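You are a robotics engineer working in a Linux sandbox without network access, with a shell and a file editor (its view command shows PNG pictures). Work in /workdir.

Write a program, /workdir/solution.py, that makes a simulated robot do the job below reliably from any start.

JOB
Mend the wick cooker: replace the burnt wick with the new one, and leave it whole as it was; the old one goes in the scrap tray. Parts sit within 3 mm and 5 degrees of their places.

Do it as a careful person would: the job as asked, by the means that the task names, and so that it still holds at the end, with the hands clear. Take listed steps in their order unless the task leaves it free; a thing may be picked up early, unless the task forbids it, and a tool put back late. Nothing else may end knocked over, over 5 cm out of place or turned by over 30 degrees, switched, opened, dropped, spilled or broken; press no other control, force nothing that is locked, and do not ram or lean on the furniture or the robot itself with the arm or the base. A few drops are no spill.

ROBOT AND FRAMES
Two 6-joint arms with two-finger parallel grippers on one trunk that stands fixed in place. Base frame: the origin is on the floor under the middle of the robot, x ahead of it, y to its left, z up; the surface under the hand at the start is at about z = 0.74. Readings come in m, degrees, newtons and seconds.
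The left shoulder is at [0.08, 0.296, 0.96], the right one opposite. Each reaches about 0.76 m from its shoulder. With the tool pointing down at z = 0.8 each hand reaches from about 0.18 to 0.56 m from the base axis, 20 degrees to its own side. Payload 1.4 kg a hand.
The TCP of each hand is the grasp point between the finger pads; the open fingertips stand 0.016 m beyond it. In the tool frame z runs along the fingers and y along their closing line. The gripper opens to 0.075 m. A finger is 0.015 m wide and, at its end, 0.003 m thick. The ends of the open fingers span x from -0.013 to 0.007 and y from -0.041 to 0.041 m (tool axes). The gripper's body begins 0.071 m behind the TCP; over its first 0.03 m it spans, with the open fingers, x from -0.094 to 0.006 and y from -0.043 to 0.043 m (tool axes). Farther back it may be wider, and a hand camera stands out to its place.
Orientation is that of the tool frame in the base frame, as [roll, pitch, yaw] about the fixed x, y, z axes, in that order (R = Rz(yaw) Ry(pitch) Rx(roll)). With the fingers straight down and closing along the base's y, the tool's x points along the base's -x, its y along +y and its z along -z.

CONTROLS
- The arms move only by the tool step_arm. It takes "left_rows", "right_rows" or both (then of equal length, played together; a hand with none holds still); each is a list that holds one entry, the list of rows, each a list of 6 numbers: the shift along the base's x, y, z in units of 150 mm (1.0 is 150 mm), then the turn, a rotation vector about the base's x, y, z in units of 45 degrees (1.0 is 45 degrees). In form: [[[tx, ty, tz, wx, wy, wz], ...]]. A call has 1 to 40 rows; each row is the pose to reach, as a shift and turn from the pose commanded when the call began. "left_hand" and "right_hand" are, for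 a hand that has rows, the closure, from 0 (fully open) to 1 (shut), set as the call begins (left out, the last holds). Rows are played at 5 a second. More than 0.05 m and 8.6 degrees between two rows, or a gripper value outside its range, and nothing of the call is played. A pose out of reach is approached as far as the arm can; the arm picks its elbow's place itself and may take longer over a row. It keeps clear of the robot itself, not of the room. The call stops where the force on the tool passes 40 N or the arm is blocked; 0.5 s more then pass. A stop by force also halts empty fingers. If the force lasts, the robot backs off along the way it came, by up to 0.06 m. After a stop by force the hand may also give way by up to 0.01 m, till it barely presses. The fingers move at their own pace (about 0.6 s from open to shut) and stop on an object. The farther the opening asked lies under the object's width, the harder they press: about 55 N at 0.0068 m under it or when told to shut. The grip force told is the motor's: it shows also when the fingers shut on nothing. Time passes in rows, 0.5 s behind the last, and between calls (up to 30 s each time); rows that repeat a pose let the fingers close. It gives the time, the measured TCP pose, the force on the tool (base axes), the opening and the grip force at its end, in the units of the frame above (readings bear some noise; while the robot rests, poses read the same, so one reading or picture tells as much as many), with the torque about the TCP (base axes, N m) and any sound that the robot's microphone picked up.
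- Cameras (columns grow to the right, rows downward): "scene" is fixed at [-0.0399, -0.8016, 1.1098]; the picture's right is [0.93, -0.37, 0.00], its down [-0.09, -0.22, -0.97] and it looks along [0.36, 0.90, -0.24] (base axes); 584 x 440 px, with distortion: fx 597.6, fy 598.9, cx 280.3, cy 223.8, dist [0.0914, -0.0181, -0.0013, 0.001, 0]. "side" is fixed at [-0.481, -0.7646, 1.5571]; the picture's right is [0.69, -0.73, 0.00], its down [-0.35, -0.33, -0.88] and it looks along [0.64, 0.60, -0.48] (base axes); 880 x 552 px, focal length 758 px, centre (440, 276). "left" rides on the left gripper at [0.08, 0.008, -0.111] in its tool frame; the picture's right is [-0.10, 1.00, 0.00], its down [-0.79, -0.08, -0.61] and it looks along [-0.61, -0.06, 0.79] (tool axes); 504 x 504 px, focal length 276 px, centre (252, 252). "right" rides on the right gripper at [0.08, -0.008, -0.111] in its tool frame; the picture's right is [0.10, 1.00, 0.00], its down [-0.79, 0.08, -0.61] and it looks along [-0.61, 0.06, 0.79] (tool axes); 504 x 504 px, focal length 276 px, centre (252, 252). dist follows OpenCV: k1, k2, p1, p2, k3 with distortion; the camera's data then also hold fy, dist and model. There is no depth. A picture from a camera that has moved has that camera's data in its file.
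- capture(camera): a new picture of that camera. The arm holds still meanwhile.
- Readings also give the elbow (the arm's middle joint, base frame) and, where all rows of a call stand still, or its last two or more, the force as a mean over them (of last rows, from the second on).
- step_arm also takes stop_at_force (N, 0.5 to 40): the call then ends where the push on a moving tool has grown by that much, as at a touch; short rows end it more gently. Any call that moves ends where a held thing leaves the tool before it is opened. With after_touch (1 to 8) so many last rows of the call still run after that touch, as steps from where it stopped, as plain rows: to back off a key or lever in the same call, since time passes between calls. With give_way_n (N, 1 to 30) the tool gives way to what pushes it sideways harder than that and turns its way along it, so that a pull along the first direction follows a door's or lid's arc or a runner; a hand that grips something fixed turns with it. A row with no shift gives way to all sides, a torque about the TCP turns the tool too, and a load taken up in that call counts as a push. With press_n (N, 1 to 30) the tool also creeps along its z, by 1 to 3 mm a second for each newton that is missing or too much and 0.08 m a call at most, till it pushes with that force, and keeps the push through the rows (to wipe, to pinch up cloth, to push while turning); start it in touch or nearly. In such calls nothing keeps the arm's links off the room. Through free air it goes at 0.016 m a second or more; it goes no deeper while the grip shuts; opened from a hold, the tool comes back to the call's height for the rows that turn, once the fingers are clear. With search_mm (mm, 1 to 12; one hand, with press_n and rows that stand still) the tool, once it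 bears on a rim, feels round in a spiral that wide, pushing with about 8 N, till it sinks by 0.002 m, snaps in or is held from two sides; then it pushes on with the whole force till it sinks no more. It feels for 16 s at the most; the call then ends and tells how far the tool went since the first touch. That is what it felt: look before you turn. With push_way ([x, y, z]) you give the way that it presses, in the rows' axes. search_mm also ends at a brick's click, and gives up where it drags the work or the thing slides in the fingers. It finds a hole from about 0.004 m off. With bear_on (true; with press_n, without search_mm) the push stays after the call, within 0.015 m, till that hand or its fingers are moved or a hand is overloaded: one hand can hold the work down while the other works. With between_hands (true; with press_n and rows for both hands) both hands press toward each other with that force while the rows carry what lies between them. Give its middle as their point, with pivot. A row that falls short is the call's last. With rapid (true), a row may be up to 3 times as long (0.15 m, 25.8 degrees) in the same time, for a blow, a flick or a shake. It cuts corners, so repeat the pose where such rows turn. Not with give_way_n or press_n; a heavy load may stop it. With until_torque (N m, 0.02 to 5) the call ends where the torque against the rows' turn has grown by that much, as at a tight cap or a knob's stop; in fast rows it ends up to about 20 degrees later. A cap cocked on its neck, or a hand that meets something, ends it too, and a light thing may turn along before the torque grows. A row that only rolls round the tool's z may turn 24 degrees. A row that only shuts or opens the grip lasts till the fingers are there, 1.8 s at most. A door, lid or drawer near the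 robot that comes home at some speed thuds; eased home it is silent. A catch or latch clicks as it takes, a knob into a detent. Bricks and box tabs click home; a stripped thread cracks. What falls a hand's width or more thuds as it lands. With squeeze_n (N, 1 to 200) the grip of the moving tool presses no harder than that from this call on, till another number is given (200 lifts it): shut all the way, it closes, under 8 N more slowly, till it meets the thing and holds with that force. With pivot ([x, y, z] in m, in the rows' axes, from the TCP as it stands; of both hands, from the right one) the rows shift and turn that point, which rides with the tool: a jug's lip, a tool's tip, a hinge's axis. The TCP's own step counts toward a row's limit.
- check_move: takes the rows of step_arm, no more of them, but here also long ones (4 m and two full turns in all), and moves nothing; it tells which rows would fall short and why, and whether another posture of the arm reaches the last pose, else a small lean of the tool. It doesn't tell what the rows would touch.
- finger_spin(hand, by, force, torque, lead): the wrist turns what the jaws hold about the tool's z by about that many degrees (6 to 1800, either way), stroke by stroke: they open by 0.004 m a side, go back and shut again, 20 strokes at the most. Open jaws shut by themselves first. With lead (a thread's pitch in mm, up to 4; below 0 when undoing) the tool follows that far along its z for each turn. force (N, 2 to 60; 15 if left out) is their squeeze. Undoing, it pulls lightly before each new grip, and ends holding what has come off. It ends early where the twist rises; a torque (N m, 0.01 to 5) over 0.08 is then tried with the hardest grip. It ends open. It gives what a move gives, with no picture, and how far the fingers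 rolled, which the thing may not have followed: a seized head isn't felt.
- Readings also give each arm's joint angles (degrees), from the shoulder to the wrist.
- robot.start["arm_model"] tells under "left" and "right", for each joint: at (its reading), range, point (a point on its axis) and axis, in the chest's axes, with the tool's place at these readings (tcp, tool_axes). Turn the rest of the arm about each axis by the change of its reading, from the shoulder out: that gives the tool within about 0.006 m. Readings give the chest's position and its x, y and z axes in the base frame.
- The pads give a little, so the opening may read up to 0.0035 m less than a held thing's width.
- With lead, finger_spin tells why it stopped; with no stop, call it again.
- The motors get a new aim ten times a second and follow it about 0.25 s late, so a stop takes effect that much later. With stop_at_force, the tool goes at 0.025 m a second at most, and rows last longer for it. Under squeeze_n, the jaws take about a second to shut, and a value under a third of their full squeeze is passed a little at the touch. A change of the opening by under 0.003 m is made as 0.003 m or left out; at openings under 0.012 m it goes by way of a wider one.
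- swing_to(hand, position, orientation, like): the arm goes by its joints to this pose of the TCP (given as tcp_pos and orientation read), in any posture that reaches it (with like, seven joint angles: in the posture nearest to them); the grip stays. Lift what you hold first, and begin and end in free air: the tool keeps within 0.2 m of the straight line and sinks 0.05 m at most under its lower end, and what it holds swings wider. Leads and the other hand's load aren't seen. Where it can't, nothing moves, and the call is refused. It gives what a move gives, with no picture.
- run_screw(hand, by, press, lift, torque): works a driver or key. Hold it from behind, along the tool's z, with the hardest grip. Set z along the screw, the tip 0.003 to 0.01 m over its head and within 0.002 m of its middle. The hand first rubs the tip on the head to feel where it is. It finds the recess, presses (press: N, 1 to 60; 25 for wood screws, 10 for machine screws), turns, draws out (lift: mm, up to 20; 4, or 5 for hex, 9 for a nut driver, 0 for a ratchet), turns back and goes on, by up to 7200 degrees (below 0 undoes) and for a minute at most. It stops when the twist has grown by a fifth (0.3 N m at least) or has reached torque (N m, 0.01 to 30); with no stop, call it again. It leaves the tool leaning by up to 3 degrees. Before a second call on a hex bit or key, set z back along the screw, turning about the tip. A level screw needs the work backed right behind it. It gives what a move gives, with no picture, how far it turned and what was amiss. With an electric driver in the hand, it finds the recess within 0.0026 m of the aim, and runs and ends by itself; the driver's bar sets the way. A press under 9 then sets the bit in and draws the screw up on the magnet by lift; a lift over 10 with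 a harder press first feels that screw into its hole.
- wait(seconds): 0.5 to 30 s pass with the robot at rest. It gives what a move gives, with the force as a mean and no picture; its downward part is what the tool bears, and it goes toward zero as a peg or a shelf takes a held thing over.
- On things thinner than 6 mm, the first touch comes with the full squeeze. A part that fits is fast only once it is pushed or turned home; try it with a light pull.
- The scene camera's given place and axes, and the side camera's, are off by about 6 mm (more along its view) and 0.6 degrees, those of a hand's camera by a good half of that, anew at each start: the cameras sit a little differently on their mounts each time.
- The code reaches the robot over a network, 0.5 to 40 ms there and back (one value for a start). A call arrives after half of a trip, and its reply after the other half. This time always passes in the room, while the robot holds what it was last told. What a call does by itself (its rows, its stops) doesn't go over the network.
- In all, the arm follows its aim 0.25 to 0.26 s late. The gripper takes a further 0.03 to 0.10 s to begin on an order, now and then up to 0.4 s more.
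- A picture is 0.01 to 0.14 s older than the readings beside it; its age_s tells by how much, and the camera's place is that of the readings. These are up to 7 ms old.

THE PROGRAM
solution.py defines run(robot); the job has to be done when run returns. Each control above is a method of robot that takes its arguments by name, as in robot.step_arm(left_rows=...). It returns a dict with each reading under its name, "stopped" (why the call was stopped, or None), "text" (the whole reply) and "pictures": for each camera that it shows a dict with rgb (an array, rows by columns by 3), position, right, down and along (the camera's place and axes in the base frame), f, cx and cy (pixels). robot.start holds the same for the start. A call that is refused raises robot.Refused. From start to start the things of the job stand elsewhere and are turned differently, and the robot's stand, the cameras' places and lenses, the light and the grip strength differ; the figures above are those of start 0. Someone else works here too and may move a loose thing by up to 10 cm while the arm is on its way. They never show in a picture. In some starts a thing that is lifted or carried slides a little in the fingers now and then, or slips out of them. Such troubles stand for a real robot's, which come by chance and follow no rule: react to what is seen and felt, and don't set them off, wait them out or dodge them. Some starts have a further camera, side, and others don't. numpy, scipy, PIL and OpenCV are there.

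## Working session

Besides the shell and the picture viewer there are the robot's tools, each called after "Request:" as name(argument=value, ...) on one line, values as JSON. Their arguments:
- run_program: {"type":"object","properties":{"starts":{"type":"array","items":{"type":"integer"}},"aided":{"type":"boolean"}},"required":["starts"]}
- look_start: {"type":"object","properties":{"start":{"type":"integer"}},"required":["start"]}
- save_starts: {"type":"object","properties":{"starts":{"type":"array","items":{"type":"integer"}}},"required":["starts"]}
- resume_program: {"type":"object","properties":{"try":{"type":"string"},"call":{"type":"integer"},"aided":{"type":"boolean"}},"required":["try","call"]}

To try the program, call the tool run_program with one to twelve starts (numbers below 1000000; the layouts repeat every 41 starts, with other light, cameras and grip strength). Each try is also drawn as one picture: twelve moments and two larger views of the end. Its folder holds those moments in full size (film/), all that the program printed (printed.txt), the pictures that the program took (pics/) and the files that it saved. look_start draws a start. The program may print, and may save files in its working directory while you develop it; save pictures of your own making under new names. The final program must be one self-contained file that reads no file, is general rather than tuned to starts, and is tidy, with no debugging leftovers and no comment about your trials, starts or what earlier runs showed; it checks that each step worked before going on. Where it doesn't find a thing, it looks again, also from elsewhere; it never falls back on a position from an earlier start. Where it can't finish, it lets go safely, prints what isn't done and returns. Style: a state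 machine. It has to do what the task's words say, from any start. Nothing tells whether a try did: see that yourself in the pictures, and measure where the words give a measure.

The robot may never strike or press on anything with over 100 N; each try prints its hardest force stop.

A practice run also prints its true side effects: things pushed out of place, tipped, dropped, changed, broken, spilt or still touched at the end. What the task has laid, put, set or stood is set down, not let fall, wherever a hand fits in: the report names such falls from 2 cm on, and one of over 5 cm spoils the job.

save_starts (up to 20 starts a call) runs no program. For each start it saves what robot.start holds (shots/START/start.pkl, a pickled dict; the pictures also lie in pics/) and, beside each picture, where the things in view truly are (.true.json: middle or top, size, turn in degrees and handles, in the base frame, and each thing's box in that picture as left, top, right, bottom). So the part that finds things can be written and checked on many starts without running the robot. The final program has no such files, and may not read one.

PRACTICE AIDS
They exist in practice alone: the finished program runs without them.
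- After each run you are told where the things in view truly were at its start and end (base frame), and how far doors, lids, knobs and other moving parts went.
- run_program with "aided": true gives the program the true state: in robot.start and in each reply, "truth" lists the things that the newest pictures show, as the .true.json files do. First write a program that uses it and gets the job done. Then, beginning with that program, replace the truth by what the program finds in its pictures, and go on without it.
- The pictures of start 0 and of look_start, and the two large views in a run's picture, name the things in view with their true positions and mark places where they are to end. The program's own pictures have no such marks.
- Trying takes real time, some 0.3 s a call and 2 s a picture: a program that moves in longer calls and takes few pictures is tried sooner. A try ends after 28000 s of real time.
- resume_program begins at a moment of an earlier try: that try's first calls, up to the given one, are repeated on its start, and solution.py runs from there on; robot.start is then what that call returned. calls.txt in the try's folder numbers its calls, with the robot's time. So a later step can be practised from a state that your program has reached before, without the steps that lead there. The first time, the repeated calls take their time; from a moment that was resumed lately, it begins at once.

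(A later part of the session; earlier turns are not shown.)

```bash
cd /workdir && cat src/70_skills.py src/80_job.py
```

```text
# ---------------------------------------------------------------- handling

class Hands:
    """Looking, picking, setting down and seating, each checked by a picture."""

    def __init__(self, robot):
        self.arms = [Arm(robot, "left"), Arm(robot, "right")]
        self.scene = Scene()
        self.planner = Planner(self.scene, self.arms)

    # ---- getting about

    def travel(self, arm, target):
        legs = self.planner.route(arm, target)
        if legs is None:
            raise Trouble(f"the {arm.side} hand has no clear way")
        for leg in legs:
            arm.follow(leg)
            end = arm.chain.forward(leg[-1])[0]
            for _ in range(3):
                if leg is not legs[-1] and arm.miss(end, COARSE) > 1.5:
                    arm.move(end)

    def adjust(self, arm, target):
        """Goes to a pose that a picture has just corrected: straight if it is close by, else by a planned way."""
        if arm.miss(target, COARSE) > 4:
            self.travel(arm, target)
        elif arm.miss(target, COARSE) > 0.5:
            arm.move(target)

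    @staticmethod
    def lookout(arm, inward):
        """A high pose near the shoulder, turned toward the other arm by so many degrees."""
        heading = inward if arm.side == "right" else -inward
        return pose([*(arm.chain.points[0] + polar(0.26, heading))[:2], 1.03], tool_rotation(heading, 12))

    def rest(self, arm):
        target = self.lookout(arm, -45)
        if np.linalg.norm((target - arm.place)[:3, 3]) > 0.04:
            self.travel(arm, target)

    def make_way_for(self, arm):
        for other in self.arms:
            if other is not arm:
                self.rest(other)

    def look_from(self, arm, tool):
        self.make_way_for(arm)
        self.travel(arm, tool)
        return self.scene.look(arm)

    # ---- seeing

    def measure(self, arm, thing, view=None):
        """Measures a thing and what carries it from where the hand is. True if a part in the hand showed as well."""
        scene, view = self.scene, view or self.scene.look(arm)
        load_seen = arm.load is not None and self.check_load(arm, view)
        base, free = thing.lineage()[-1], scene.freedoms(thing)
        if not scene.refit(view, free):
            lost = thing if thing is not base and scene.refit(view, scene.freedoms(base)) else base
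            if lost is base or not scene.refit(view, free):
                lost.lose()
                raise Trouble(f"the {lost.name} isn't where it was")
        scene.map_table(view)
        return load_seen

    def check_load(self, arm, view=None):
        """Makes sure that the fingers hold their part, and measures how it lies there. True if it showed."""
        if not arm.load.fills(arm.opening):
            raise Trouble(f"the {arm.load.name} isn't between the fingers")
        return self.scene.refit_load(view or self.scene.look(arm))

    def views(self, looks):
        """Pictures from those of the arms and poses that can be got to."""
        return (self.look_from(arm, tool) for arm, tool in looks if self.planner.route(arm, tool) is not None)

    def search_views(self, thing):
        """Pictures of the place where the thing was last seen, of the far side of the table, and of all of it."""
        near = ()
        if thing.last_seen is not None:
            x, y = spot = thing.last_seen[:2, 3]
            yield self.scene.look(min(self.arms, key=lambda arm: np.linalg.norm(arm.place[:2, 3] - spot)))
            near = self.planner.outlooks([x, y, TABLE + 0.04])
            yield from self.views(itertools.islice(near, 2))
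            for aside in (0, 0.25, -0.25):
                yield from self.views(itertools.islice(self.planner.outlooks([0.62, y + aside, TABLE + 0.04]), 1))
        yield from self.views((arm, self.lookout(arm, inward)) for arm in self.arms for inward in (-20, 10, 35, 60))
        yield from self.views(near)

    def search(self, thing):
        """Looks for a thing all over the table. One that has fallen has to be seen from two sides."""
        fallen = thing.fallen
        for view in self.search_views(thing):
            thing.fallen = fallen
            if self.scene.find(view, thing) and (not thing.fallen or self.confirm(thing, view.eye)):
                return
        raise Trouble(f"the {thing.name} can't be found")

    def confirm(self, part, first_eye):
        """Looks at a part that has just been found from another side, if there is one from which it shows."""
        middle = apply(part.place, part.shape.middle)
        looks = ((arm, tool) for arm, tool in self.planner.outlooks(middle)
                 if angle_between(apply(tool, arm.mount[:3, 3]) - middle, first_eye - middle) > 15)
        for view in itertools.islice(self.views(looks), 3):
            if view.shown(part) > 0.65:
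                return self.scene.find_again(view, part)
        return True

    # ---- taking and leaving

    def pick(self, arm, part, grasp):
        """Brings the fingers around the part in stages, each aimed by a picture, and lifts it."""
        planned = part.place

        def place():
            """Where the part is; where the fingers take it by something round, its spin is left out."""
            unspun = pose(part.place[:3, 3], swing(planned[:3, 2], part.place[:3, 2]) @ planned[:3, :3])
            return part.place if part is self.scene.support else unspun

        def tool_at(height):
            tool = place() @ grasp
            return shifted(tool, height * unit(UP - tool[2, 1] * tool[:3, 1]))

        def measure():
            self.measure(arm, part)
            if np.abs(difference(place(), planned) / spread(0.035, 0.015, 8, 12)).max() > 1:
                raise Trouble(f"the {part.name} has been moved")
            if not part.fallen and arm.chain.solve(tool_at(0), arm.q)[0][2] < np.radians(35):
                raise Trouble(f"the {part.name} is too far out for this grasp")

        self.make_way_for(arm)
        self.travel(arm, tool_at(HOVER))
        arm.grip(part.opening_for(grasp))
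        measure()
        for height, tolerance in ((part.top - part.pad + 0.018, COARSE * 0.75), (0.0, FINE)):
            arm.move(tool_at(height), 0.008)
            for _ in range(3):
                arm.settle(tool_at(height), tolerance)
                measure()
                if arm.miss(tool_at(height), tolerance) < 1.6:
                    break
            if arm.miss(tool_at(height), COARSE) > 1.3:
                raise Trouble(f"the fingers don't get around the {part.name}")
        arm.grip(0, part.force, rows=8)
        on_cooker = part.parent is self.scene.cooker
        part.put(part.place, arm)
        arm.load, part.fallen = part, False
        self.check_load(arm)
        self.lift(arm, part, on_cooker)

    def lift(self, arm, part, on_cooker):
        """Draws the held part off the cooker along its axis, straightened if need be, or lifts it off its bed."""
        cooker = self.scene.cooker
        local = inverse(cooker.place) @ part.place
        on_axis = on_cooker and np.linalg.norm(local[:2, 3]) < 0.02 and tilt_of(local) < 30
        if on_axis:
            begin = cooker.place @ pose(local[2, 3] * UP, rot_z(turn_of(local)))
            rise = max(part.clear - local[2, 3], 0.02)
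        else:
            begin, rise = part.place, 0.035
        arm.move(shifted(begin, 0.01 * UP) @ inverse(part.local), 0.004)
        for _ in range(3):
            arm.move(shifted(begin, rise * UP) @ inverse(part.local), 0.005)
            if not self.check_load(arm):
                raise Trouble(f"the {part.name} doesn't show in the hand")
            if part.place[2, 3] > begin[2, 3] + rise - 0.01:
                break
        path = not on_axis and self.planner.way_out(arm)
        if path:
            arm.follow(path)
            self.check_load(arm)

    def lower(self, arm, tool):
        """Lowers the load to the pose and on till the arm lags behind, as it does when the load is borne."""
        for depth in np.arange(0.004, 0.037, 0.004):
            target = shifted(tool, -depth * UP)
            arm.move(target, 0.004)
            if arm.place[2, 3] - target[2, 3] > 0.0055:
                return True
        return False

    def release(self, arm, parent):
        part, tool, opening = arm.load, arm.place, arm.load.opening_for(inverse(arm.load.local))
        arm.load = None
        part.put(part.place, parent)
        arm.grip(opening, part.force)
        arm.move(shifted(tool, HOVER * UP), 0.008)

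    def leave(self, arm):
        """Lowers the held part onto whatever is under it, and lets go once it is borne."""
        if any(self.lower(arm, arm.place) for _ in range(12)):
            self.release(arm, self.scene.bearer(arm.load, arm.load.place))

    def set_down(self, arm, parent, place, leeway=0.024):
        """Stands the held part on the table or in the tray, unless it is borne more than leeway too high."""
        part, local = arm.load, place if parent is None else inverse(parent.place) @ place

        def tool_at(height):
            return shifted(local if parent is None else parent.place @ local, height * UP) @ inverse(part.local)

        hover = 0.035 if parent is None else TRAY_SIZE[2] + HEADROOM
        self.travel(arm, tool_at(hover))
        if parent is None:
            self.check_load(arm)
        else:
            self.measure(arm, parent)
        self.adjust(arm, tool_at(hover))
        arm.move(tool_at(0.012), 0.006)
        borne = self.lower(arm, tool_at(0))
        if not borne or self.check_load(arm) and arm.place[2, 3] > tool_at(leeway)[2, 3]:
            raise Trouble(f"the {part.name} can't stand there")
        self.release(arm, parent)
        part.local = pose([*part.local[:2, 3], local[2, 3]], local[:3, :3])
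        part.fallen = part.tipped
        self.measure(arm, part)

    def seat(self, arm, place):
        """Lines the held part up over its seat by the camera, eases it in and lowers it home."""
        part, cooker = arm.load, self.scene.cooker
        turn = turn_of(inverse(cooker.place) @ place)

        def tool_at(height):
            return cooker.place @ pose(height * UP, rot_z(turn)) @ inverse(part.local)

        def offset():
            return inverse(cooker.place) @ part.place

        def measure():
            if not self.measure(arm, cooker):
                raise Trouble(f"the {part.name} doesn't show in the hand")

        def line_up(height, tolerance):
            for _ in range(5):
                arm.settle(tool_at(height), tolerance, part.local[:3, 3])
                measure()
                if arm.miss(tool_at(height), tolerance, part.local[:3, 3]) < 1.5:
                    return

        self.travel(arm, tool_at(part.clear))
        measure()
        self.adjust(arm, tool_at(part.clear))
        if part.clear - part.entry > 0.04:
            line_up(part.clear - 0.01, FINE)
        arm.move(tool_at(part.entry + 0.01), 0.006)
        measure()
        turn = turn if part.period else turn_of(offset())
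        line_up(part.entry + 0.005, FINEST)
        for _ in range(14):
            height, foot = offset()[2, 3], part.local[:3, 3]
            if height < part.entry - 0.005:
                break
            if arm.miss(tool_at(height), FINEST, foot) < 2 or not arm.steer(tool_at(height), FINEST, foot):
                arm.pulse(arm.chain.solve(tool_at(height - 0.003), arm.q)[0] - arm.q)
        measure()
        if offset()[2, 3] > part.entry - 0.003:
            raise Trouble(f"the {part.name} doesn't enter its seat")
        for extra in (0.002, 0.005, 0.009):
            arm.move(tool_at(part.seat - extra), 0.004)
            measure()
            if offset()[2, 3] < part.seat + 0.0012:
                break
        if offset()[2, 3] > part.seat + 0.004:
            raise Trouble(f"the {part.name} doesn't go home")
        self.release(arm, cooker)
        part.local = pose(part.seat * UP, rot_z(turn_of(part.local)))
        self.measure(arm, part)

    def recover(self, arm):
        """After a trouble: finds out what the hand holds and takes it up a little."""
        part = arm.load
        if part:
            arm.grip(0, part.force, rows=8)
            if part.fills(arm.opening):
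                self.check_load(arm)
            else:
                arm.load, part.fallen = None, True
                part.lose()
                arm.grip(part.opening)
        low = part.place[2, 3] < TABLE + part.clear if arm.load else arm.place[2, 3] < CRUISE
        path = low and arm.line(shifted(arm.place, 0.04 * UP), 0.006)
        if path:
            arm.follow(path)


# ---------------------------------------------------------------- the job

class Job:
    """The state machine. Each state does one step, checks it and names the next state."""

    def __init__(self, robot):
        self.robot = robot
        self.hands = Hands(robot)
        self.scene, self.planner = self.hands.scene, self.hands.planner
        self.limits = {self.find: 6, self.take: 12, self.set_down: 10, self.fit: 8, self.decide: 40, self.recover: 20}
        self.visits = collections.Counter()
        self.restart = self.prepare
        self.part = self.plan = None
        self.tries_with_grasp = 0

    def run(self):
        state = self.prepare
        while state:
            self.visits[state, self.part] += 1
            if self.visits[state, self.part] > self.limits.get(state, 4):
                state = self.give_up
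            try:
                state = state()
            except (Trouble, self.robot.Refused) as trouble:
                print(f"{state.__name__}: {trouble}")
                state = self.recover

    def attempt(self):
        """A context for steps after which the next one is to be tried whatever came of them."""
        return contextlib.suppress(Trouble, self.robot.Refused)

    def prepare(self):
        """Takes both arms aside and finds where each camera sits on its hand."""
        for arm in self.hands.arms:
            mounts = [self.scene.measure_mount(self.scene.look(arm))]
            self.hands.rest(arm)
            mounts.append(self.scene.measure_mount(self.scene.look(arm)))
            arm.mount = max(mounts, key=lambda mount: mount[0])[1]
        self.restart = self.survey
        return self.survey

    def survey(self):
        """Finds the cooker, the tray, the new wick and the free table, and calibrates both arms on them."""
        hands, scene, complete = self.hands, self.scene, True
        for arm, turns in zip(hands.arms, ((20, 55, -15), (40, 5))):
            arm.grip(0.01)
            for inward in turns:
                view = hands.look_from(arm, hands.lookout(arm, inward))
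                scene.calibrate(view)
                for thing in (scene.cooker, scene.tray, scene.fresh):
                    if not thing.known:
                        scene.find(view, thing)
                scene.map_table(view)
                complete &= scene.cooker.known
        if not scene.cooker.known:
            hands.search(scene.cooker)
        if complete:
            self.restart = self.decide
        return self.restart

    def next_move(self):
        """The part to move next and where it goes (None: aside on the table); no part if all are home."""
        scene = self.scene
        order = [scene.burnt, scene.fresh, scene.chimney, scene.support]
        part = next((part for part in order if not scene.is_home(part)), None)
        if part is None:
            return None, None
        in_hand = [other for other in order if isinstance(other.parent, Arm)]
        in_the_way = [other for other in order[:order.index(part):-1] if other.parent is scene.cooker]
        needs_cooker = scene.cooker in (part.parent, scene.home(part))
        askew = [other for other in order[::-1]
                 if other.fallen and tilt_of(other.place) > 10 and not scene.is_home(other)]
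        first = (in_hand + askew + in_the_way * needs_cooker + [part])[0]
        needs_new_grasp = first.tipped or in_hand and self.tries_with_grasp >= 3
        return first, scene.home(part) if first is part and not needs_new_grasp else None

    def decide(self):
        """Chooses the next step from where things are now."""
        if not all(thing.known for thing in self.scene.things):
            return self.find
        self.part, home = self.next_move()
        if self.part is None:
            return self.inspect
        self.plan = self.planner.plan(self.part, home, in_stages=self.visits[self.set_down, self.part] < 4)
        if self.plan is None:
            return self.reconsider
        if self.part.parent is not self.plan.arm:
            return self.take
        return self.fit if self.plan.parent is self.scene.cooker else self.set_down

    def reconsider(self):
        """There is no plan for the part: scrap that lies in the tray may stay there, anything else is sought anew.

        A part in the hand is first measured once more; if that doesn't help, it is left where it is."""
        part = self.part
        if part is self.scene.burnt and part.parent is self.scene.tray:
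            part.fallen = False
            return self.decide
        if isinstance(part.parent, Arm) and self.visits[self.reconsider, part] > 1:
            self.hands.leave(part.parent)
            part.fallen = True
        if not isinstance(part.parent, Arm):
            part.lose()
        raise Trouble(f"there is no way to move the {part.name}")

    def find(self):
        """Looks for the first thing whose place isn't known."""
        self.hands.search(next(thing for thing in self.scene.things if not thing.known))
        return self.decide

    def take(self):
        """Picks the part up; the grasp counts as failed until it has worked."""
        self.tries_with_grasp = 0
        self.part.failed_grasps.append(self.part.place @ self.plan.grasp)
        self.hands.pick(self.plan.arm, self.part, self.plan.grasp)
        self.part.failed_grasps.clear()
        return self.decide

    def set_down(self):
        """Stands the part on the table or in the tray; the spot counts as failed until it has worked.

        Where spot after spot seems too high it is the arm that reads wrong, so each failure widens the leeway."""
        leeway = min(0.012 + 0.006 * len(self.part.failed_spots), 0.024)
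        self.part.failed_spots.append(self.plan.place[:3, 3])
        self.hands.set_down(self.plan.arm, self.plan.parent, self.plan.place, leeway)
        self.part.failed_spots.pop()
        return self.decide

    def fit(self):
        """Puts the part in its place on the cooker."""
        self.tries_with_grasp += 1
        self.hands.seat(self.plan.arm, self.plan.place)
        return self.decide

    def recover(self):
        """After a trouble: takes stock of both hands and goes on from there."""
        for arm in self.hands.arms:
            with self.attempt():
                self.hands.recover(arm)
        return self.restart

    def inspect(self):
        """A last look at the cooker and at the tray."""
        scene = self.scene
        for parts in ((scene.support, scene.chimney), (scene.burnt,)):
            for arm, tool in itertools.islice(self.planner.outlooks(parts[0].place[:3, 3]), 1):
                view = self.hands.look_from(arm, tool)
                for part in parts:
                    self.hands.measure(arm, part, view)
        return self.withdraw if all(map(scene.is_home, scene.parts)) else self.decide

    def withdraw(self):
        """Takes the hands clear of the finished work."""
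        for arm in self.hands.arms:
            self.hands.rest(arm)
        print("The cooker has its new wick and is whole again; the burnt wick is in the scrap tray.")

    def give_up(self):
        """Sets down what is held, takes the hands away and tells what is left to do."""
        hands, scene = self.hands, self.scene
        for arm in hands.arms:
            with self.attempt():
                plan = arm.load and self.planner.plan(arm.load, None)
                if plan:
                    hands.set_down(arm, None, plan.place)
            with self.attempt():
                if arm.load:
                    hands.leave(arm)
            with self.attempt():
                hands.rest(arm)
        left = [f"the {part.name} isn't in its place" for part in scene.parts if not scene.is_home(part)]
        if scene.burnt.parent is scene.cooker:
            left.append("the cooker still has its burnt wick")
        print("Not done:", "; ".join(left) or "the last check")


def run(robot):
    Job(robot).run()
```

```bash
cd /workdir && cat src/60_plan.py
```

```text
# ---------------------------------------------------------------- planning

Goal = collections.namedtuple("Goal", "cost parent place pitch")    # pitch: 0 upright, 90 lying, None just as placed
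Plan = collections.namedtuple("Plan", "cost arm grasp parent place")

LEANS = (20, 25, 15, 30, 10, 35, 40, 45, 50)
SWINGS = (0, 20, -20, 40, -40, 60, -60, 80, -80)
HOVER = 0.055           # the hand waits this far above a grasp
MARGIN = 0.018          # the room kept when crossing
KEEP_OUT = 0.008        # the robot keeps a hand that much farther from itself
HEADROOM = 0.026        # the room kept under a load
CRUISE = TABLE + 0.21   # the empty hand crosses the table no lower


def shortfall(value, wanted, scale):
    """A cost that grows as the value falls under what is wanted."""
    return (np.maximum(wanted - value, 0) / scale) ** 2


class Planner:
    """Chooses arms, grasps, spots and ways that are within reach and clear of everything known."""

    def __init__(self, scene, arms):
        self.scene, self.arms = scene, arms
        self.camera, self.trunk = camera_shape(), trunk_shape()

    def clearance(self, tool, opening, load=None, ignore=None):
        """The least room between the hand, its camera and its load, and all that stands about."""
        movers = [(hand_shape(round(opening, 3)), tool, KEEP_OUT), (self.camera, tool, 0.0)]
        if load:
            movers.append((load.shape, tool @ load.local, 0.0))
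        fixed = [(thing.shape, thing.place) for thing in self.scene.standing() if thing is not ignore]
        return min(min(apply(place, shape.cloud)[:, 2].min() - TABLE - 0.003,
                       gap(shape, place, self.trunk, np.eye(4)) - keep_out,
                       *(gap(shape, place, *other) for other in fixed))
                   for shape, place, keep_out in movers)

    # ---- grasps and spots

    def effort(self, arm, part, place, grasp, on_cooker):
        """The cost of pinching the part at this place and of rising from there; infinite where it can't be done.

        A part that has fallen, or is held and has to be put somewhere, may do with less room."""
        tool, rise = place @ grasp, max(HOVER, part.clear - part.seat) + 0.005 if on_cooker else HOVER
        low = arm.joints(tool) if arm.distance_to(tool[:3, 3]) < 0.7 else None
        high = None if low is None else arm.joints(shifted(tool, rise * UP), low)
        if high is None:
            return np.inf
        elbow, elbow_low = np.degrees([min(low[2], high[2]), low[2]])
        way, opening = [shifted(tool, z * UP) for z in (0, 0.01, rise / 2, rise)], part.opening_for(grasp)
        rooms = [self.clearance(step, opening, ignore=part) for step in way]
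        own = min(gap(hand_shape(opening), step, part.shape, place) for step in way)
        held = part.parent is arm
        least_room = -0.003 if part.fallen or held and not on_cooker else 0.003
        if elbow < (27 if part.fallen else 36) or min(rooms) < least_room or own < (-0.003 if held else 0):
            return np.inf
        cost = (shortfall(elbow, 55, 14) + shortfall(elbow_low, 54, 6) + shortfall(min(rooms[1:]), 0.016, 0.006)
                + shortfall(min(rooms), 0.003, 0.001) + shortfall(own, 0.006, 0.002) * part.tipped)
        if on_cooker and part is not self.scene.support:
            behind = heading_of(tool) + 180 - turn_of(self.scene.cooker.place)
            cost += max(1 - min(abs(wrap(behind - leg)) for leg in LEG_ANGLES) / 30, 0)
        return cost

    @staticmethod
    def slant(tool):
        """The cost of the hand's attitude: it works best leaning a little forward and closing level."""
        lean, roll = lean_of(tool), 90 - angle_between(tool[:3, 1], UP)
        if not -52 < lean < 72 or abs(roll) > 55:
            return np.inf
        return max(((lean - 20) / 10) ** 2 * (lean > 20), (20 - lean) / 10) / 2 + (roll / 12) ** 2

    def grasps(self, arm, part):
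        """Ways to pinch the part, each with its cost."""
        if part.parent is arm:
            return [(0.0, inverse(part.local))]
        ahead = arm.heading_to(part.place[:3, 3])
        if part is self.scene.support:
            ways = [(bar + back, sign * (along + further)) for back, sign, along in ((0, 1, 0.022), (180, -1, 0.026))
                    for bar in BAR_ANGLES for further in ((0, 0.015, 0.03) if part.fallen else (0,))]
        elif part.tipped:
            ways = [(bearing(part.place[2, :3]) + turn, 0.0) for turn in range(0, 360, 15)]
        else:
            ways = [(ahead - turn_of(part.place) + aside, 0.0) for aside in SWINGS]
        grasps, leans = [], range(-180, 180, 5) if part.fallen else LEANS
        pinches = [(shortfall(0.026, abs(along), 0.015), part.grasp(heading, lean, along))
                   for (heading, along), lean in itertools.product(ways, leans)]
        for cost, grasp in pinches + [(10.0, nip) for nip in part.nips()]:
            tool = part.place @ grasp
            aside = wrap(heading_of(tool) - ahead)
            if abs(aside) < (125 if part.tipped else 79):
                failures = sum(np.abs(difference(tool, failed) / spread(0.015, 0.015, 12, 15)).max() < 1
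                               for failed in part.failed_grasps)
                grasps.append((cost + self.slant(tool) + (aside / 35) ** 2 + 2 * failures ** 3, grasp))
        return [(cost, grasp) for cost, grasp in grasps if cost < np.inf]

    def placings(self, arm, part, grasp, goal):
        """The ways to put the part at the goal with this grasp, each with its cost."""
        rest = goal.place
        if goal.pitch:
            lying = rot(np.radians(goal.pitch) * unit(grasp[:3, 1] * [1, 1, 0]))
            rest = pose(rest[:3, 3] + part.radius * UP - lying[:, 2] * part.top / 2, lying)
        cost = goal.cost + self.slant(rest @ grasp)
        ahead = wrap(arm.heading_to(goal.place[:3, 3]) - heading_of(rest @ grasp))
        if cost == np.inf or part.is_nip(grasp) and not goal.pitch:
            return []
        if goal.pitch is None:
            return [(cost + (ahead / 35) ** 2, rest)]
        local = inverse(goal.place) @ rest
        return [(cost + (aside / 35) ** 2, goal.place @ pose(rotation=rot_z(ahead + aside)) @ local)
                for aside in (SWINGS[-2:] if goal.pitch else SWINGS)]

    def choose(self, part, goals):
        """The cheapest way for one arm to bring the part to one of the goals, or None."""
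        efforts, best = {}, None

        def effort(arm, place, grasp, parent):
            key = arm.side, ((place @ grasp).round(3) + 0.0).tobytes(), (place[:3, 2].round(2) + 0.0).tobytes()
            if key not in efforts:
                efforts[key] = self.effort(arm, part, place, grasp, parent is self.scene.cooker)
            return efforts[key]

        arms = [part.parent] if isinstance(part.parent, Arm) else self.arms
        for first, arm, grasp in sorted(((cost, arm, grasp) for arm in arms for cost, grasp in self.grasps(arm, part)),
                                        key=lambda option: option[0]):
            options = sorted(((cost, goal.parent, place) for goal in goals(arm)
                              for cost, place in self.placings(arm, part, grasp, goal)), key=lambda option: option[0])
            for k, (cost, parent, place) in enumerate(options):
                if k == 0 and part.parent is not arm and (best is None or first + cost < best.cost):
                    first += effort(arm, part.place, grasp, part.parent)
                if first + cost >= (best.cost if best else np.inf):
                    break
                cost += first + effort(arm, place, grasp, parent)
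                if cost < (best.cost if best else np.inf):
                    best = Plan(cost, arm, grasp, parent, place)
        return best

    def plan(self, part, home, in_stages=True):
        """How to bring the part to its home or, with none, aside; if home is out of easy reach, a stage toward it."""
        if home is None:
            return self.choose(part, self.table_spots(part)) or self.lay_across(part)
        goals = self.tray_spots(part) if home is self.scene.tray else self.seats(part)
        plan = self.choose(part, lambda arm: goals)
        if plan is None or in_stages and plan.cost > 4.5:
            stage = self.choose(part, self.table_spots(part, home.place[:3, 3]))
            onward = stage and np.linalg.norm((stage.place - part.place)[:2, 3]) > 0.05
            if stage and (plan is None or onward and stage.cost + 2 < plan.cost):
                return stage
        return plan

    def lay_across(self, part):
        """How to lay a tipped part where the next grasp can stand it up: in the open, across the arm's reach."""
        if part.tipped and part is not self.scene.support:
            return self.choose(part, self.table_spots(part, pitches=(90, -90), wanted=0.12))
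        return None

    def seats(self, part):
        """The part's place on the cooker, turned as it was if at all possible."""
        cooker, pitch = self.scene.cooker, None if part.period else 0
        return [Goal(12.0 * (turn > 0), cooker, cooker.place @ pose(part.seat * UP, rot_z(turn)), pitch)
                for turn in range(0, 360, part.period or 360)]

    def tray_spots(self, part):
        """Places near the middle of the tray."""
        tray, goals = self.scene.tray, []
        for x, y in itertools.product((-0.025, 0, 0.025), (-0.01, 0, 0.01)):
            place = tray.place @ pose([x, y, TRAY_FLOOR])
            failures = sum(np.linalg.norm(place[:3, 3] - spot) < 0.015 for spot in part.failed_spots)
            goals.append(Goal((x / 0.02) ** 2 + (y / 0.01) ** 2 + 4 * failures, tray, place, 0))
        return goals

    def table_spots(self, part, onward=None, pitches=(0,), wanted=0.05):
        """Free spots of the table: out of the way, or handy for bringing the part on to the given point."""
        scene = self.scene
        points = scene.table.points[::3, ::3].reshape(-1, 3)
        room = scene.table.room()[::3, ::3].ravel() + 0.008
        for thing in scene.standing():
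            if thing is not part:
                room = np.minimum(room, np.linalg.norm((points - thing.place[:3, 3])[:, :2], axis=1) - thing.radius)
        points, room = points[room > part.radius + 0.018], room[room > part.radius + 0.018] - part.radius

        def away(centre):
            return np.linalg.norm((points - centre)[:, :2], axis=1)

        def strain(distance):
            return shortfall(0.49, distance, 0.05) + shortfall(distance, 0.33, 0.04)

        cost = shortfall(room, wanted, wanted / 2.5) + away(part.place[:3, 3]) / 0.15
        for spot in part.failed_spots:
            cost += 4 * (away(spot) < 0.06)
        if onward is None:
            for thing in (scene.tray, scene.fresh):
                if thing.known and thing.parent is None and thing is not part:
                    cost += shortfall(away(thing.place[:3, 3]), 0.22 + part.radius, 0.05)
        else:
            cost += np.min([strain(np.maximum(away(arm.chain.points[0]), arm.distance_to(onward) + 0.03))
                            for arm in self.arms], axis=0)

        @functools.cache
        def goals(arm):
            total = cost + strain(away(arm.chain.points[0]))
            spots = best_apart([(-total[k], pose(points[k])) for k in np.argsort(total)[:150]], 8, 0.035)
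            return [Goal(total[away(spot[:3, 3]).argmin()], None, spot, pitch) for spot in spots for pitch in pitches]

        return goals

    # ---- ways

    def outlook(self, arm, point, aside):
        """A pose of the tool from which its camera has the point well in view, or None."""
        heading = arm.heading_to(point) + aside
        for lean, distance in itertools.product((10, 20, 30, 0, 40), (0.3, 0.36, 0.42, 0.48)):
            turn = tool_rotation(heading, lean)
            eye = point - distance * tool_rotation(heading, lean + 20)[:, 2]
            tool = pose(eye - turn @ arm.mount[:3, 3], turn)
            fits = tool[2, 3] > CRUISE and arm.distance_to(tool[:3, 3]) > 0.2 and arm.joints(tool) is not None
            if fits and self.clearance(tool, arm.opening, arm.load) > 0.025:
                return tool
        return None

    def outlooks(self, point):
        """Arms and poses from which to look at the point, the nearer arm first."""
        looks = ((arm, self.outlook(arm, point, aside)) for aside in (0, 45, -45)
                 for arm in sorted(self.arms, key=lambda arm: arm.distance_to(point)))
        return ((arm, tool) for arm, tool in looks if tool is not None)

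    def raised(self, arm, tool, height, near):
        """Joint angles for the pose lifted to the height; drawn in or, if empty, righted as far as reach demands."""
        inward, turn = -polar(1, arm.heading_to(tool[:3, 3])), righting(tool)
        shares = (0,) if arm.load or np.linalg.norm(turn) < 0.1 else (0, 0.5, 1)
        for pull, share in itertools.product(np.arange(0, 0.25, 0.02), shares):
            q = arm.joints(nudged(tool, np.r_[max(height - tool[2, 3], 0) * UP + pull * inward, share * turn]), near)
            if q is not None:
                return q
        return None

    def way_out(self, arm):
        """Joint angles that work the load up and free of what it leant on, step by step to where it has most room."""
        path, tool = [arm.q], arm.place
        while len(path) < 20 and self.clearance(tool, arm.opening, arm.load) < MARGIN + 0.004:
            options = []
            for shift, share in itertools.product([np.zeros(3), *ring_points(0.005, 0, 6)], (0, 1)):
                step = nudged(tool, np.r_[shift + 0.008 * UP, share * 0.07 * unit(righting(tool))])
                q = arm.joints(step, path[-1])
                if q is not None:
                    options.append((self.clearance(step, arm.opening, arm.load) - 0.0005 * shift.any(), q, step))
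            if not options:
                break
            _, q, tool = max(options, key=lambda option: option[0])
            path.append(q)
        return path[1:]

    def route(self, arm, target):
        """A safe way to the pose, as joint angles for a rise, a crossing and a descent; or None."""
        end = arm.joints(target)
        if end is None:
            return None
        ends = [min(self.clearance(tool, arm.opening, arm.load) - 0.003, MARGIN) for tool in (arm.place, target)]
        pace = 0.015 if arm.load else 0.03
        for margin in (MARGIN, MARGIN / 2):

            def safe(q):
                tool = arm.chain.forward(q)[0]
                needed = min(margin, *(room + 0.3 * np.linalg.norm((tool - stop)[:2, 3])
                                       for room, stop in zip(ends, (arm.place, target))))
                return self.clearance(tool, arm.opening, arm.load) >= needed

            crossings = self.low_crossings(arm, target, safe) if arm.load else self.high_crossings(arm, target, end)
            for crossing in crossings:
                rise = arm.line(arm.chain.forward(crossing[0])[0], pace)
                legs = [rise, crossing, arm.line(target, pace, crossing[-1])]
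                if all(leg and all(map(safe, leg)) for leg in legs):
                    starts = [arm.q, crossing[0], crossing[-1]]
                    return [leg for leg, start in zip(legs, starts) if np.abs(leg[-1] - start).max() > 0.003]
        return None

    def high_crossings(self, arm, target, end):
        """Level ways for the empty hand, the lowest first."""
        lowest = min(arm.place[2, 3], target[2, 3])
        if np.linalg.norm((target - arm.place)[:2, 3]) > 0.06:
            lowest = max(lowest, CRUISE)
        for height in np.arange(lowest, max(lowest, 1.04) + 0.001, 0.01):
            a, b = self.raised(arm, arm.place, height, arm.q), self.raised(arm, target, height, end)
            if a is not None and b is not None:
                yield list(np.linspace(a, b, 2 + int(np.abs(b - a).max() / 0.075)))

    def skyline(self, load):
        """For each cell of the table, how high the load's underside has to be when it passes there."""
        scene = self.scene
        heights = np.where(scene.table.room([load, *scene.standing()]) < load.radius / 2, 0.16, 0.035)
        for thing in scene.standing():
            reach = load.radius + (0.014 if scene.cooker in thing.lineage() else 0.04)
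            heights = np.maximum(heights, scene.table.tops(thing, reach) + HEADROOM)
        return heights

    def low_crossings(self, arm, target, safe):
        """Ways, straight or round one corner, that keep the load close over what lies under it; the lowest first.

        A load that has to be righted turns on the way, before it or after it."""
        load, skyline = arm.load, self.skyline(arm.load)
        start, end = load.place, target @ load.local
        a, b, turn = start[:3, 3], end[:3, 3], difference(end, start)[3:]

        def track(corner):
            marks = np.cumsum([0, np.linalg.norm((corner - a)[:2]) + 1e-6, np.linalg.norm((b - corner)[:2]) + 1e-6])
            steps = np.linspace(0, marks[-1], 2 + int(max(marks[-1], 0.15 * np.linalg.norm(turn)) / 0.012))
            points = np.transpose([np.interp(steps, marks, values) for values in zip(a, corner, b)])
            points[:, 2] = TABLE + skyline[self.scene.table.cells(points)]
            return points

        def exposure(points):
            """The length of a way, weighted by how high it runs."""
            points = np.vstack([a, points, b])
            heights = (points[1:, 2] + points[:-1, 2]) / 2 - TABLE
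            return np.linalg.norm(np.diff(points, axis=0), axis=1) @ (heights + 0.04)

        straight = track((a + b) / 2)
        corners = table_grid(0.025, (a + b) / 2, np.linalg.norm(b - a) / 2 + 0.08)
        farthest = max(0.52, arm.distance_to(a), arm.distance_to(b))
        bent = best_apart([(-exposure(track(corner)), pose(corner)) for corner in corners
                           if 0.26 < arm.distance_to(corner) < farthest], 5, 0.04)
        tracks = sorted([straight, *(track(corner[:3, 3]) for corner in bent)], key=exposure)
        timings = [(0, 1), (1, 1), (0, 0)] if np.linalg.norm(turn[:2]) > 0.2 else [(0, 1)]
        for points, (first, last) in itertools.product(tracks, timings):
            turns = [rot(share * turn) @ start[:3, :3] for share in np.linspace(first, last, len(points))]
            crossing = self.skim(arm, points, turns, safe)
            if crossing:
                yield crossing

    def skim(self, arm, points, turns, safe):
        """Joint angles that take the load's underside along the points, or as much higher as is safe; or None."""
        tools, heights, q = [], [], arm.q
        for point, turn in zip(points, turns):
            tools.append(pose(point - (arm.load.shape.cloud @ turn[2]).min() * UP, turn) @ inverse(arm.load.local))
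            for height in tools[-1][2, 3] + np.arange(0, 0.15, 0.01):
                q = self.raised(arm, tools[-1], height, q)
                if q is None:
                    return None
                if safe(q):
                    break
            heights.append(height)
        path = []
        for tool, height in zip(tools, maximum_filter1d(heights, 3)):
            q = self.raised(arm, tool, height, path[-1] if path else arm.q)
            leg = q is not None and (arm.line(arm.chain.forward(q)[0], 0.015, path[-1]) if path else [q])
            if not leg:
                return None
            path += leg
        return path
```

```bash
cd /workdir && cat src/00_head.py src/25_parts.py
```

```text
"""Mends the wick cooker.

The pan support and the chimney are set aside, the burnt wick goes into the scrap tray, the new wick onto the wick
tube, and the chimney and the pan support go back as they were.

Things are found by fitting their outlines to the pictures of the hand cameras; the same fits calibrate the arms.
The state machine (Job, at the end) takes each step from where things were last seen, so a part that has slipped
or has been moved is simply sought and taken again.

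Lengths are in metres and angles in degrees, except for joint angles and rotation vectors. A pose is a 4 x 4 matrix.
"""

import collections
import contextlib
import functools
import itertools

import cv2
import numpy as np
from scipy.linalg import block_diag
from scipy.ndimage import maximum_filter1d
from scipy.spatial import ConvexHull
from scipy.spatial.transform import Rotation

TABLE = 0.74            # height of the table top
TABLE_MIDDLE = (0.45, 0.0)
OPEN = 0.075            # widest opening of a gripper

# The cooker, measured from the middle of its foot; its control knob points along -y.
DECK = 0.055
COLLAR_TOP = 0.069
TUBE_TOP = 0.099
LEG_TOP = 0.140
PIN_TOP = 0.152
LEG_CIRCLE = 0.0791
LEG_ANGLES = (90, 210, 330)
BAR_ANGLES = (30, 150, 270)

# The round bodies of its parts: bore, radius and height.
SUPPORT_RING = (0.068, 0.090, 0.0058)
CHIMNEY_TUBE = (0.0353, 0.0391, 0.0795)
WICK_TUBE = (0.0231, 0.028, 0.050)

TRAY_SIZE = np.array([0.148, 0.118, 0.029])
TRAY_FLOOR = 0.004

# ---------------------------------------------------------------- the things of the job

def cooker_shape():
    shape = Shape()
    shape.wall(0.095, 0.0044, 0.095, 0.0482)
    shape.wall(0.095, 0.0482, 0.089, DECK)
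    shape.wall(0.0225, DECK, 0.0225, 0.0958)
    shape.wall(0.0225, 0.0958, 0.0185, TUBE_TOP)
    for radius, z in ((0.095, 0.0044), (0.095, 0.026), (0.095, 0.0482), (0.089, DECK),
                      (0.0225, DECK), (0.0225, 0.0958), (0.0185, TUBE_TOP)):
        shape.circle(radius, z)
    shape.tube(0.0416, 0.046, DECK, COLLAR_TOP)
    for angle in LEG_ANGLES:
        leg = pose(polar(LEG_CIRCLE, angle))
        shape.tube(0, 0.0063, DECK, LEG_TOP, leg)
        shape.wall(0.0038, LEG_TOP, 0.0038, 0.1497, leg)
        shape.wall(0.0038, 0.1497, 0.0019, PIN_TOP, leg)
        shape.circle(0.0019, PIN_TOP, leg)
    shape.tube(0, 0.0119, DECK, 0.064, pose(polar(0.0682, 31)))
    spindle = pose([0, 0, 0.0623], rot([np.pi / 2, 0, 0]))
    shape.wall(0.0012, 0.046, 0.0012, 0.104, spindle)
    shape.tube(0, 0.0128, 0.104, 0.110, spindle)
    return shape


def tube_shape(bore, radius, height):
    shape = Shape()
    shape.tube(bore, radius, 0, height)
    return shape


def support_shape():
    shape = tube_shape(*SUPPORT_RING)
    for angle in BAR_ANGLES:
        bar = pose(rotation=rot_z(angle))
        shape.box([0, -0.0032, 0.0183], [0.0889, 0.0032, 0.0333], bar)
        shape.box([0.0681, -0.0032, 0.0058], [0.0889, 0.0032, 0.0193], bar)
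    for angle in LEG_ANGLES:
        shape.circle(0.0043, 0.0063, pose(polar(LEG_CIRCLE, angle)))
    return shape


def chimney_shape():
    shape = tube_shape(*CHIMNEY_TUBE)
    shape.tube(0, 0.0181, 0.079, 0.0795)
    shape.tube(0, 0.0076, 0.0795, 0.099)
    for angle in (0, 120, 240):
        shape.box([0.0171, -0.003, 0.079], [0.0363, 0.003, 0.0795], pose(rotation=rot_z(angle)))
    return shape


def wick_shape():
    shape = tube_shape(*WICK_TUBE)
    for z in (0.0281, 0.0333, 0.0347):
        shape.circle(0.028, z)
    return shape


def tray_shape():
    shape = Shape()
    corner, wall, height = 0.015, 0.002, TRAY_SIZE[2]
    for quarter in range(4):
        side = pose(rotation=rot_z(90 * quarter))
        x, y = np.roll(TRAY_SIZE[:2], quarter) / 2
        for inset, z in ((0, 0.006), (wall, height)):
            shape.line(*apply(side, [[x - inset, corner - y, z], [x - inset, y - corner, z]]))
            shape.circle(corner - inset, z, side @ pose([x - corner, y - corner, 0]), np.pi / 2)
        shape.hull(apply(side, box_corners([x - wall, corner / 2 - y, 0], [x, y - corner / 2, height])))
    shape.hull(box_corners([*(wall - TRAY_SIZE[:2] / 2), 0], [*(TRAY_SIZE[:2] / 2 - wall), TRAY_FLOOR]))
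    return shape


def finger_edges(opening, side, frame):
    """The finger edges that a hand's own camera sees, put into the given frame."""
    corners = 0.001 * np.array([
        [6.52, 2.08, 15.94], [6.37, 7.21, -11.63], [6.62, 22.1, -47.73], [5.56, -0.54, 14.48], [-5.39, 0.07, 15.96],
        [-17.28, 0.03, 2.25], [-56.04, 2.37, -42.27], [9.4, 2.71, -62.97], [7.17, 22.44, -61.43]])
    shape = Shape()
    shape.SPACING = 0.0015
    for sign in (-1, 1):
        finger = apply(frame, (corners + [0, opening / 2, 0]) * [1, sign, 1])
        heel = [(7, 8)] if (sign < 0) == (side == "left") else []
        for i, j in [(0, 1), (1, 2), (3, 4), (4, 5), (5, 6), (3, 7), (0, 3)] + heel:
            shape.line(finger[i], finger[j])
    return shape


@functools.cache
def hand_shape(opening, margin=0.0):
    """The fingers and the gripper's body, in the tool frame."""
    shape = Shape()
    outline = [(6.5, 16, 2.5), (-5.5, 16, 2.5), (7, -48, 22.5), (9, -63, 23), (-56, -42, 12), (-76, -63, 23)]
    finger = 0.001 * np.array([[x, y, z] for x, z, thickness in outline for y in (0, thickness)])
    finger += margin * np.sign(finger - [0, 0.001, 0])
    for sign in (-1, 1):
        shape.hull((finger + [0, opening / 2, 0]) * [1, sign, 1])
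    half = max(0.048, opening / 2 + 0.024) + margin
    shape.hull(box_corners([-0.094, -half, -0.105], [0.010, half, -0.062 + margin]))
    shape.wall(0.042, -0.23, 0.042, -0.105, pose([-0.042, 0, 0]))
    return shape


def camera_shape():
    """The hand camera and its stalk, in the tool frame."""
    shape = Shape()
    shape.hull(np.vstack([box_corners([0.068, -0.026, -0.135], [0.103, 0.026, -0.098]),
                          box_corners([-0.01, -0.01, -0.18], [0, 0.01, -0.15])]))
    return shape


@functools.cache
def trunk_shape():
    """The shelf on which the arms stand."""
    shape = Shape()
    shape.hull(box_corners([-0.05, -0.42, 0.84], [0.15, 0.42, 0.895]))
    return shape


def is_green(rgb, _):
    return (rgb[..., 1] > 1.25 * rgb[..., 0] + 4) & (rgb[..., 1] > rgb[..., 2])


def is_red(rgb, _):
    return rgb[..., 0] > 1.5 * np.maximum(rgb[..., 1], rgb[..., 2]) + 10


def is_pale(rgb, white):
    return rgb.min(axis=-1) > 0.45 * white


def is_dark(rgb, white):
    return rgb.mean(axis=-1) < 0.55 * white


def is_brass(rgb, _):
    return rgb[..., 0] > 1.45 * rgb[..., 2] + 4


class Thing:
    """A thing and where it is believed to be: on the table, on another thing or in a hand.

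    marks: points of it that have the given colour; period: the turn after which it looks the same, 0 if it is round."""

    def __init__(self, name, shape, colour=None, marks=None, period=360):
        self.name, self.shape = name, shape
        self.colour, self.marks, self.period = colour, marks, period
        self.parent, self.local = None, None
        self.last_seen, self.fallen, self.slack = None, False, 0.0

    @property
    def radius(self):
        return np.linalg.norm(self.shape.points[:, :2], axis=1).max()

    @property
    def known(self):
        return self.local is not None and (not isinstance(self.parent, Thing) or self.parent.known)

    @property
    def place(self):
        return self.local if self.parent is None else self.parent.place @ self.local

    def relative(self, place):
        local = place if self.parent is None else inverse(self.parent.place) @ place
        return pose(local[:3, 3], squared(local[:3, :3]))

    def put(self, place, parent=None):
        self.parent = parent
        self.local = self.relative(place)

    def lose(self):
        self.last_seen = self.place
        self.parent, self.local = None, None

    def lineage(self):
        """The thing itself and all that carries it."""
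        if isinstance(self.parent, Thing):
            return [self, *self.parent.lineage()]
        return [self] if self.parent is None else [self, self.parent]


class Part(Thing):
    """A part of the cooker that comes off.

    pad: the height at which it is pinched; width: what it measures there; opening and force: of the fingers.
    seat, entry, clear: the height of its foot over the cooker's when it sits, first engages and is drawn free."""

    def __init__(self, *looks, body, weight, pad, width, opening, force, seat, entry, clear):
        super().__init__(*looks)
        self.body, self.end_for_end = tube_shape(*body), pose(body[2] * UP, rot([np.pi, 0, 0]))
        self.weight, self.pad, self.width, self.opening, self.force = weight, pad, width, opening, force
        self.seat, self.entry, self.clear = seat, entry, clear
        self.top = self.shape.points[:, 2].max()
        self.failed_grasps, self.failed_spots = [], []

    @property
    def tipped(self):
        return tilt_of(self.place) > 25

    def rests(self, tilts, lifts=(0.0,)):
        """Poses of the body over a spot of the table: tilted in every direction, with its lowest point so high."""
        step, rests = 0.8 / np.hypot(self.radius, self.top / 2), []
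        for tilt, lift in itertools.product(tilts, lifts):
            count = max(1, round(360 * np.sin(np.radians(tilt)) / min(step, 15)))
            for k in range(count):
                turn = rot(polar(np.radians(tilt), 360 * k / count))
                cloud = self.body.cloud @ turn.T
                if lift + np.ptp(cloud[:, 2]) / 2 < PIN_TOP + 0.02:
                    rests.append(pose([*-cloud.mean(axis=0)[:2], lift - cloud[:, 2].min()], turn))
        return rests

    def grasp(self, heading, lean, along=0.0):
        """The tool's pose in the part's frame."""
        return pose(polar(along, heading, self.pad), tool_rotation(heading, lean)) @ pose([0, 0, -0.009])

    def nips(self):
        """Last-resort grasps, which only serve to lay the part down elsewhere."""
        return []

    def is_nip(self, grasp):
        return False

    def opening_for(self, grasp):
        return OPEN if self.is_nip(grasp) else self.opening

    def fills(self, opening):
        """Whether fingers shut to this opening have the part between them."""
        return max(self.width / 2, self.width - 0.012) < opening < self.width + 0.006


class Chimney(Part):
    """The chimney is taken by its knob. Its tube is a little too wide for the fingers, but when it lies on its side
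    their tips can nip it just over its widest line."""

    def nips(self):
        up, nips = self.place[2, :3], []
        for turn, lean in itertools.product((0, 180), range(-180, 180, 5)) if tilt_of(self.place) > 70 else ():
            rotation = tool_rotation(bearing(up) + turn, lean)
            tip = min((rotation @ [x, 0, 0.016] for x in (-0.0055, 0.0065)), key=lambda corner: corner @ up)
            nips.append(pose(polar(0.013, bearing(up), 0.044) - tip, rotation))
        return nips

    def is_nip(self, grasp):
        return grasp[2, 3] < 0.07

    def fills(self, opening):
        return super().fills(opening) or self.tipped and opening > 0.06
```

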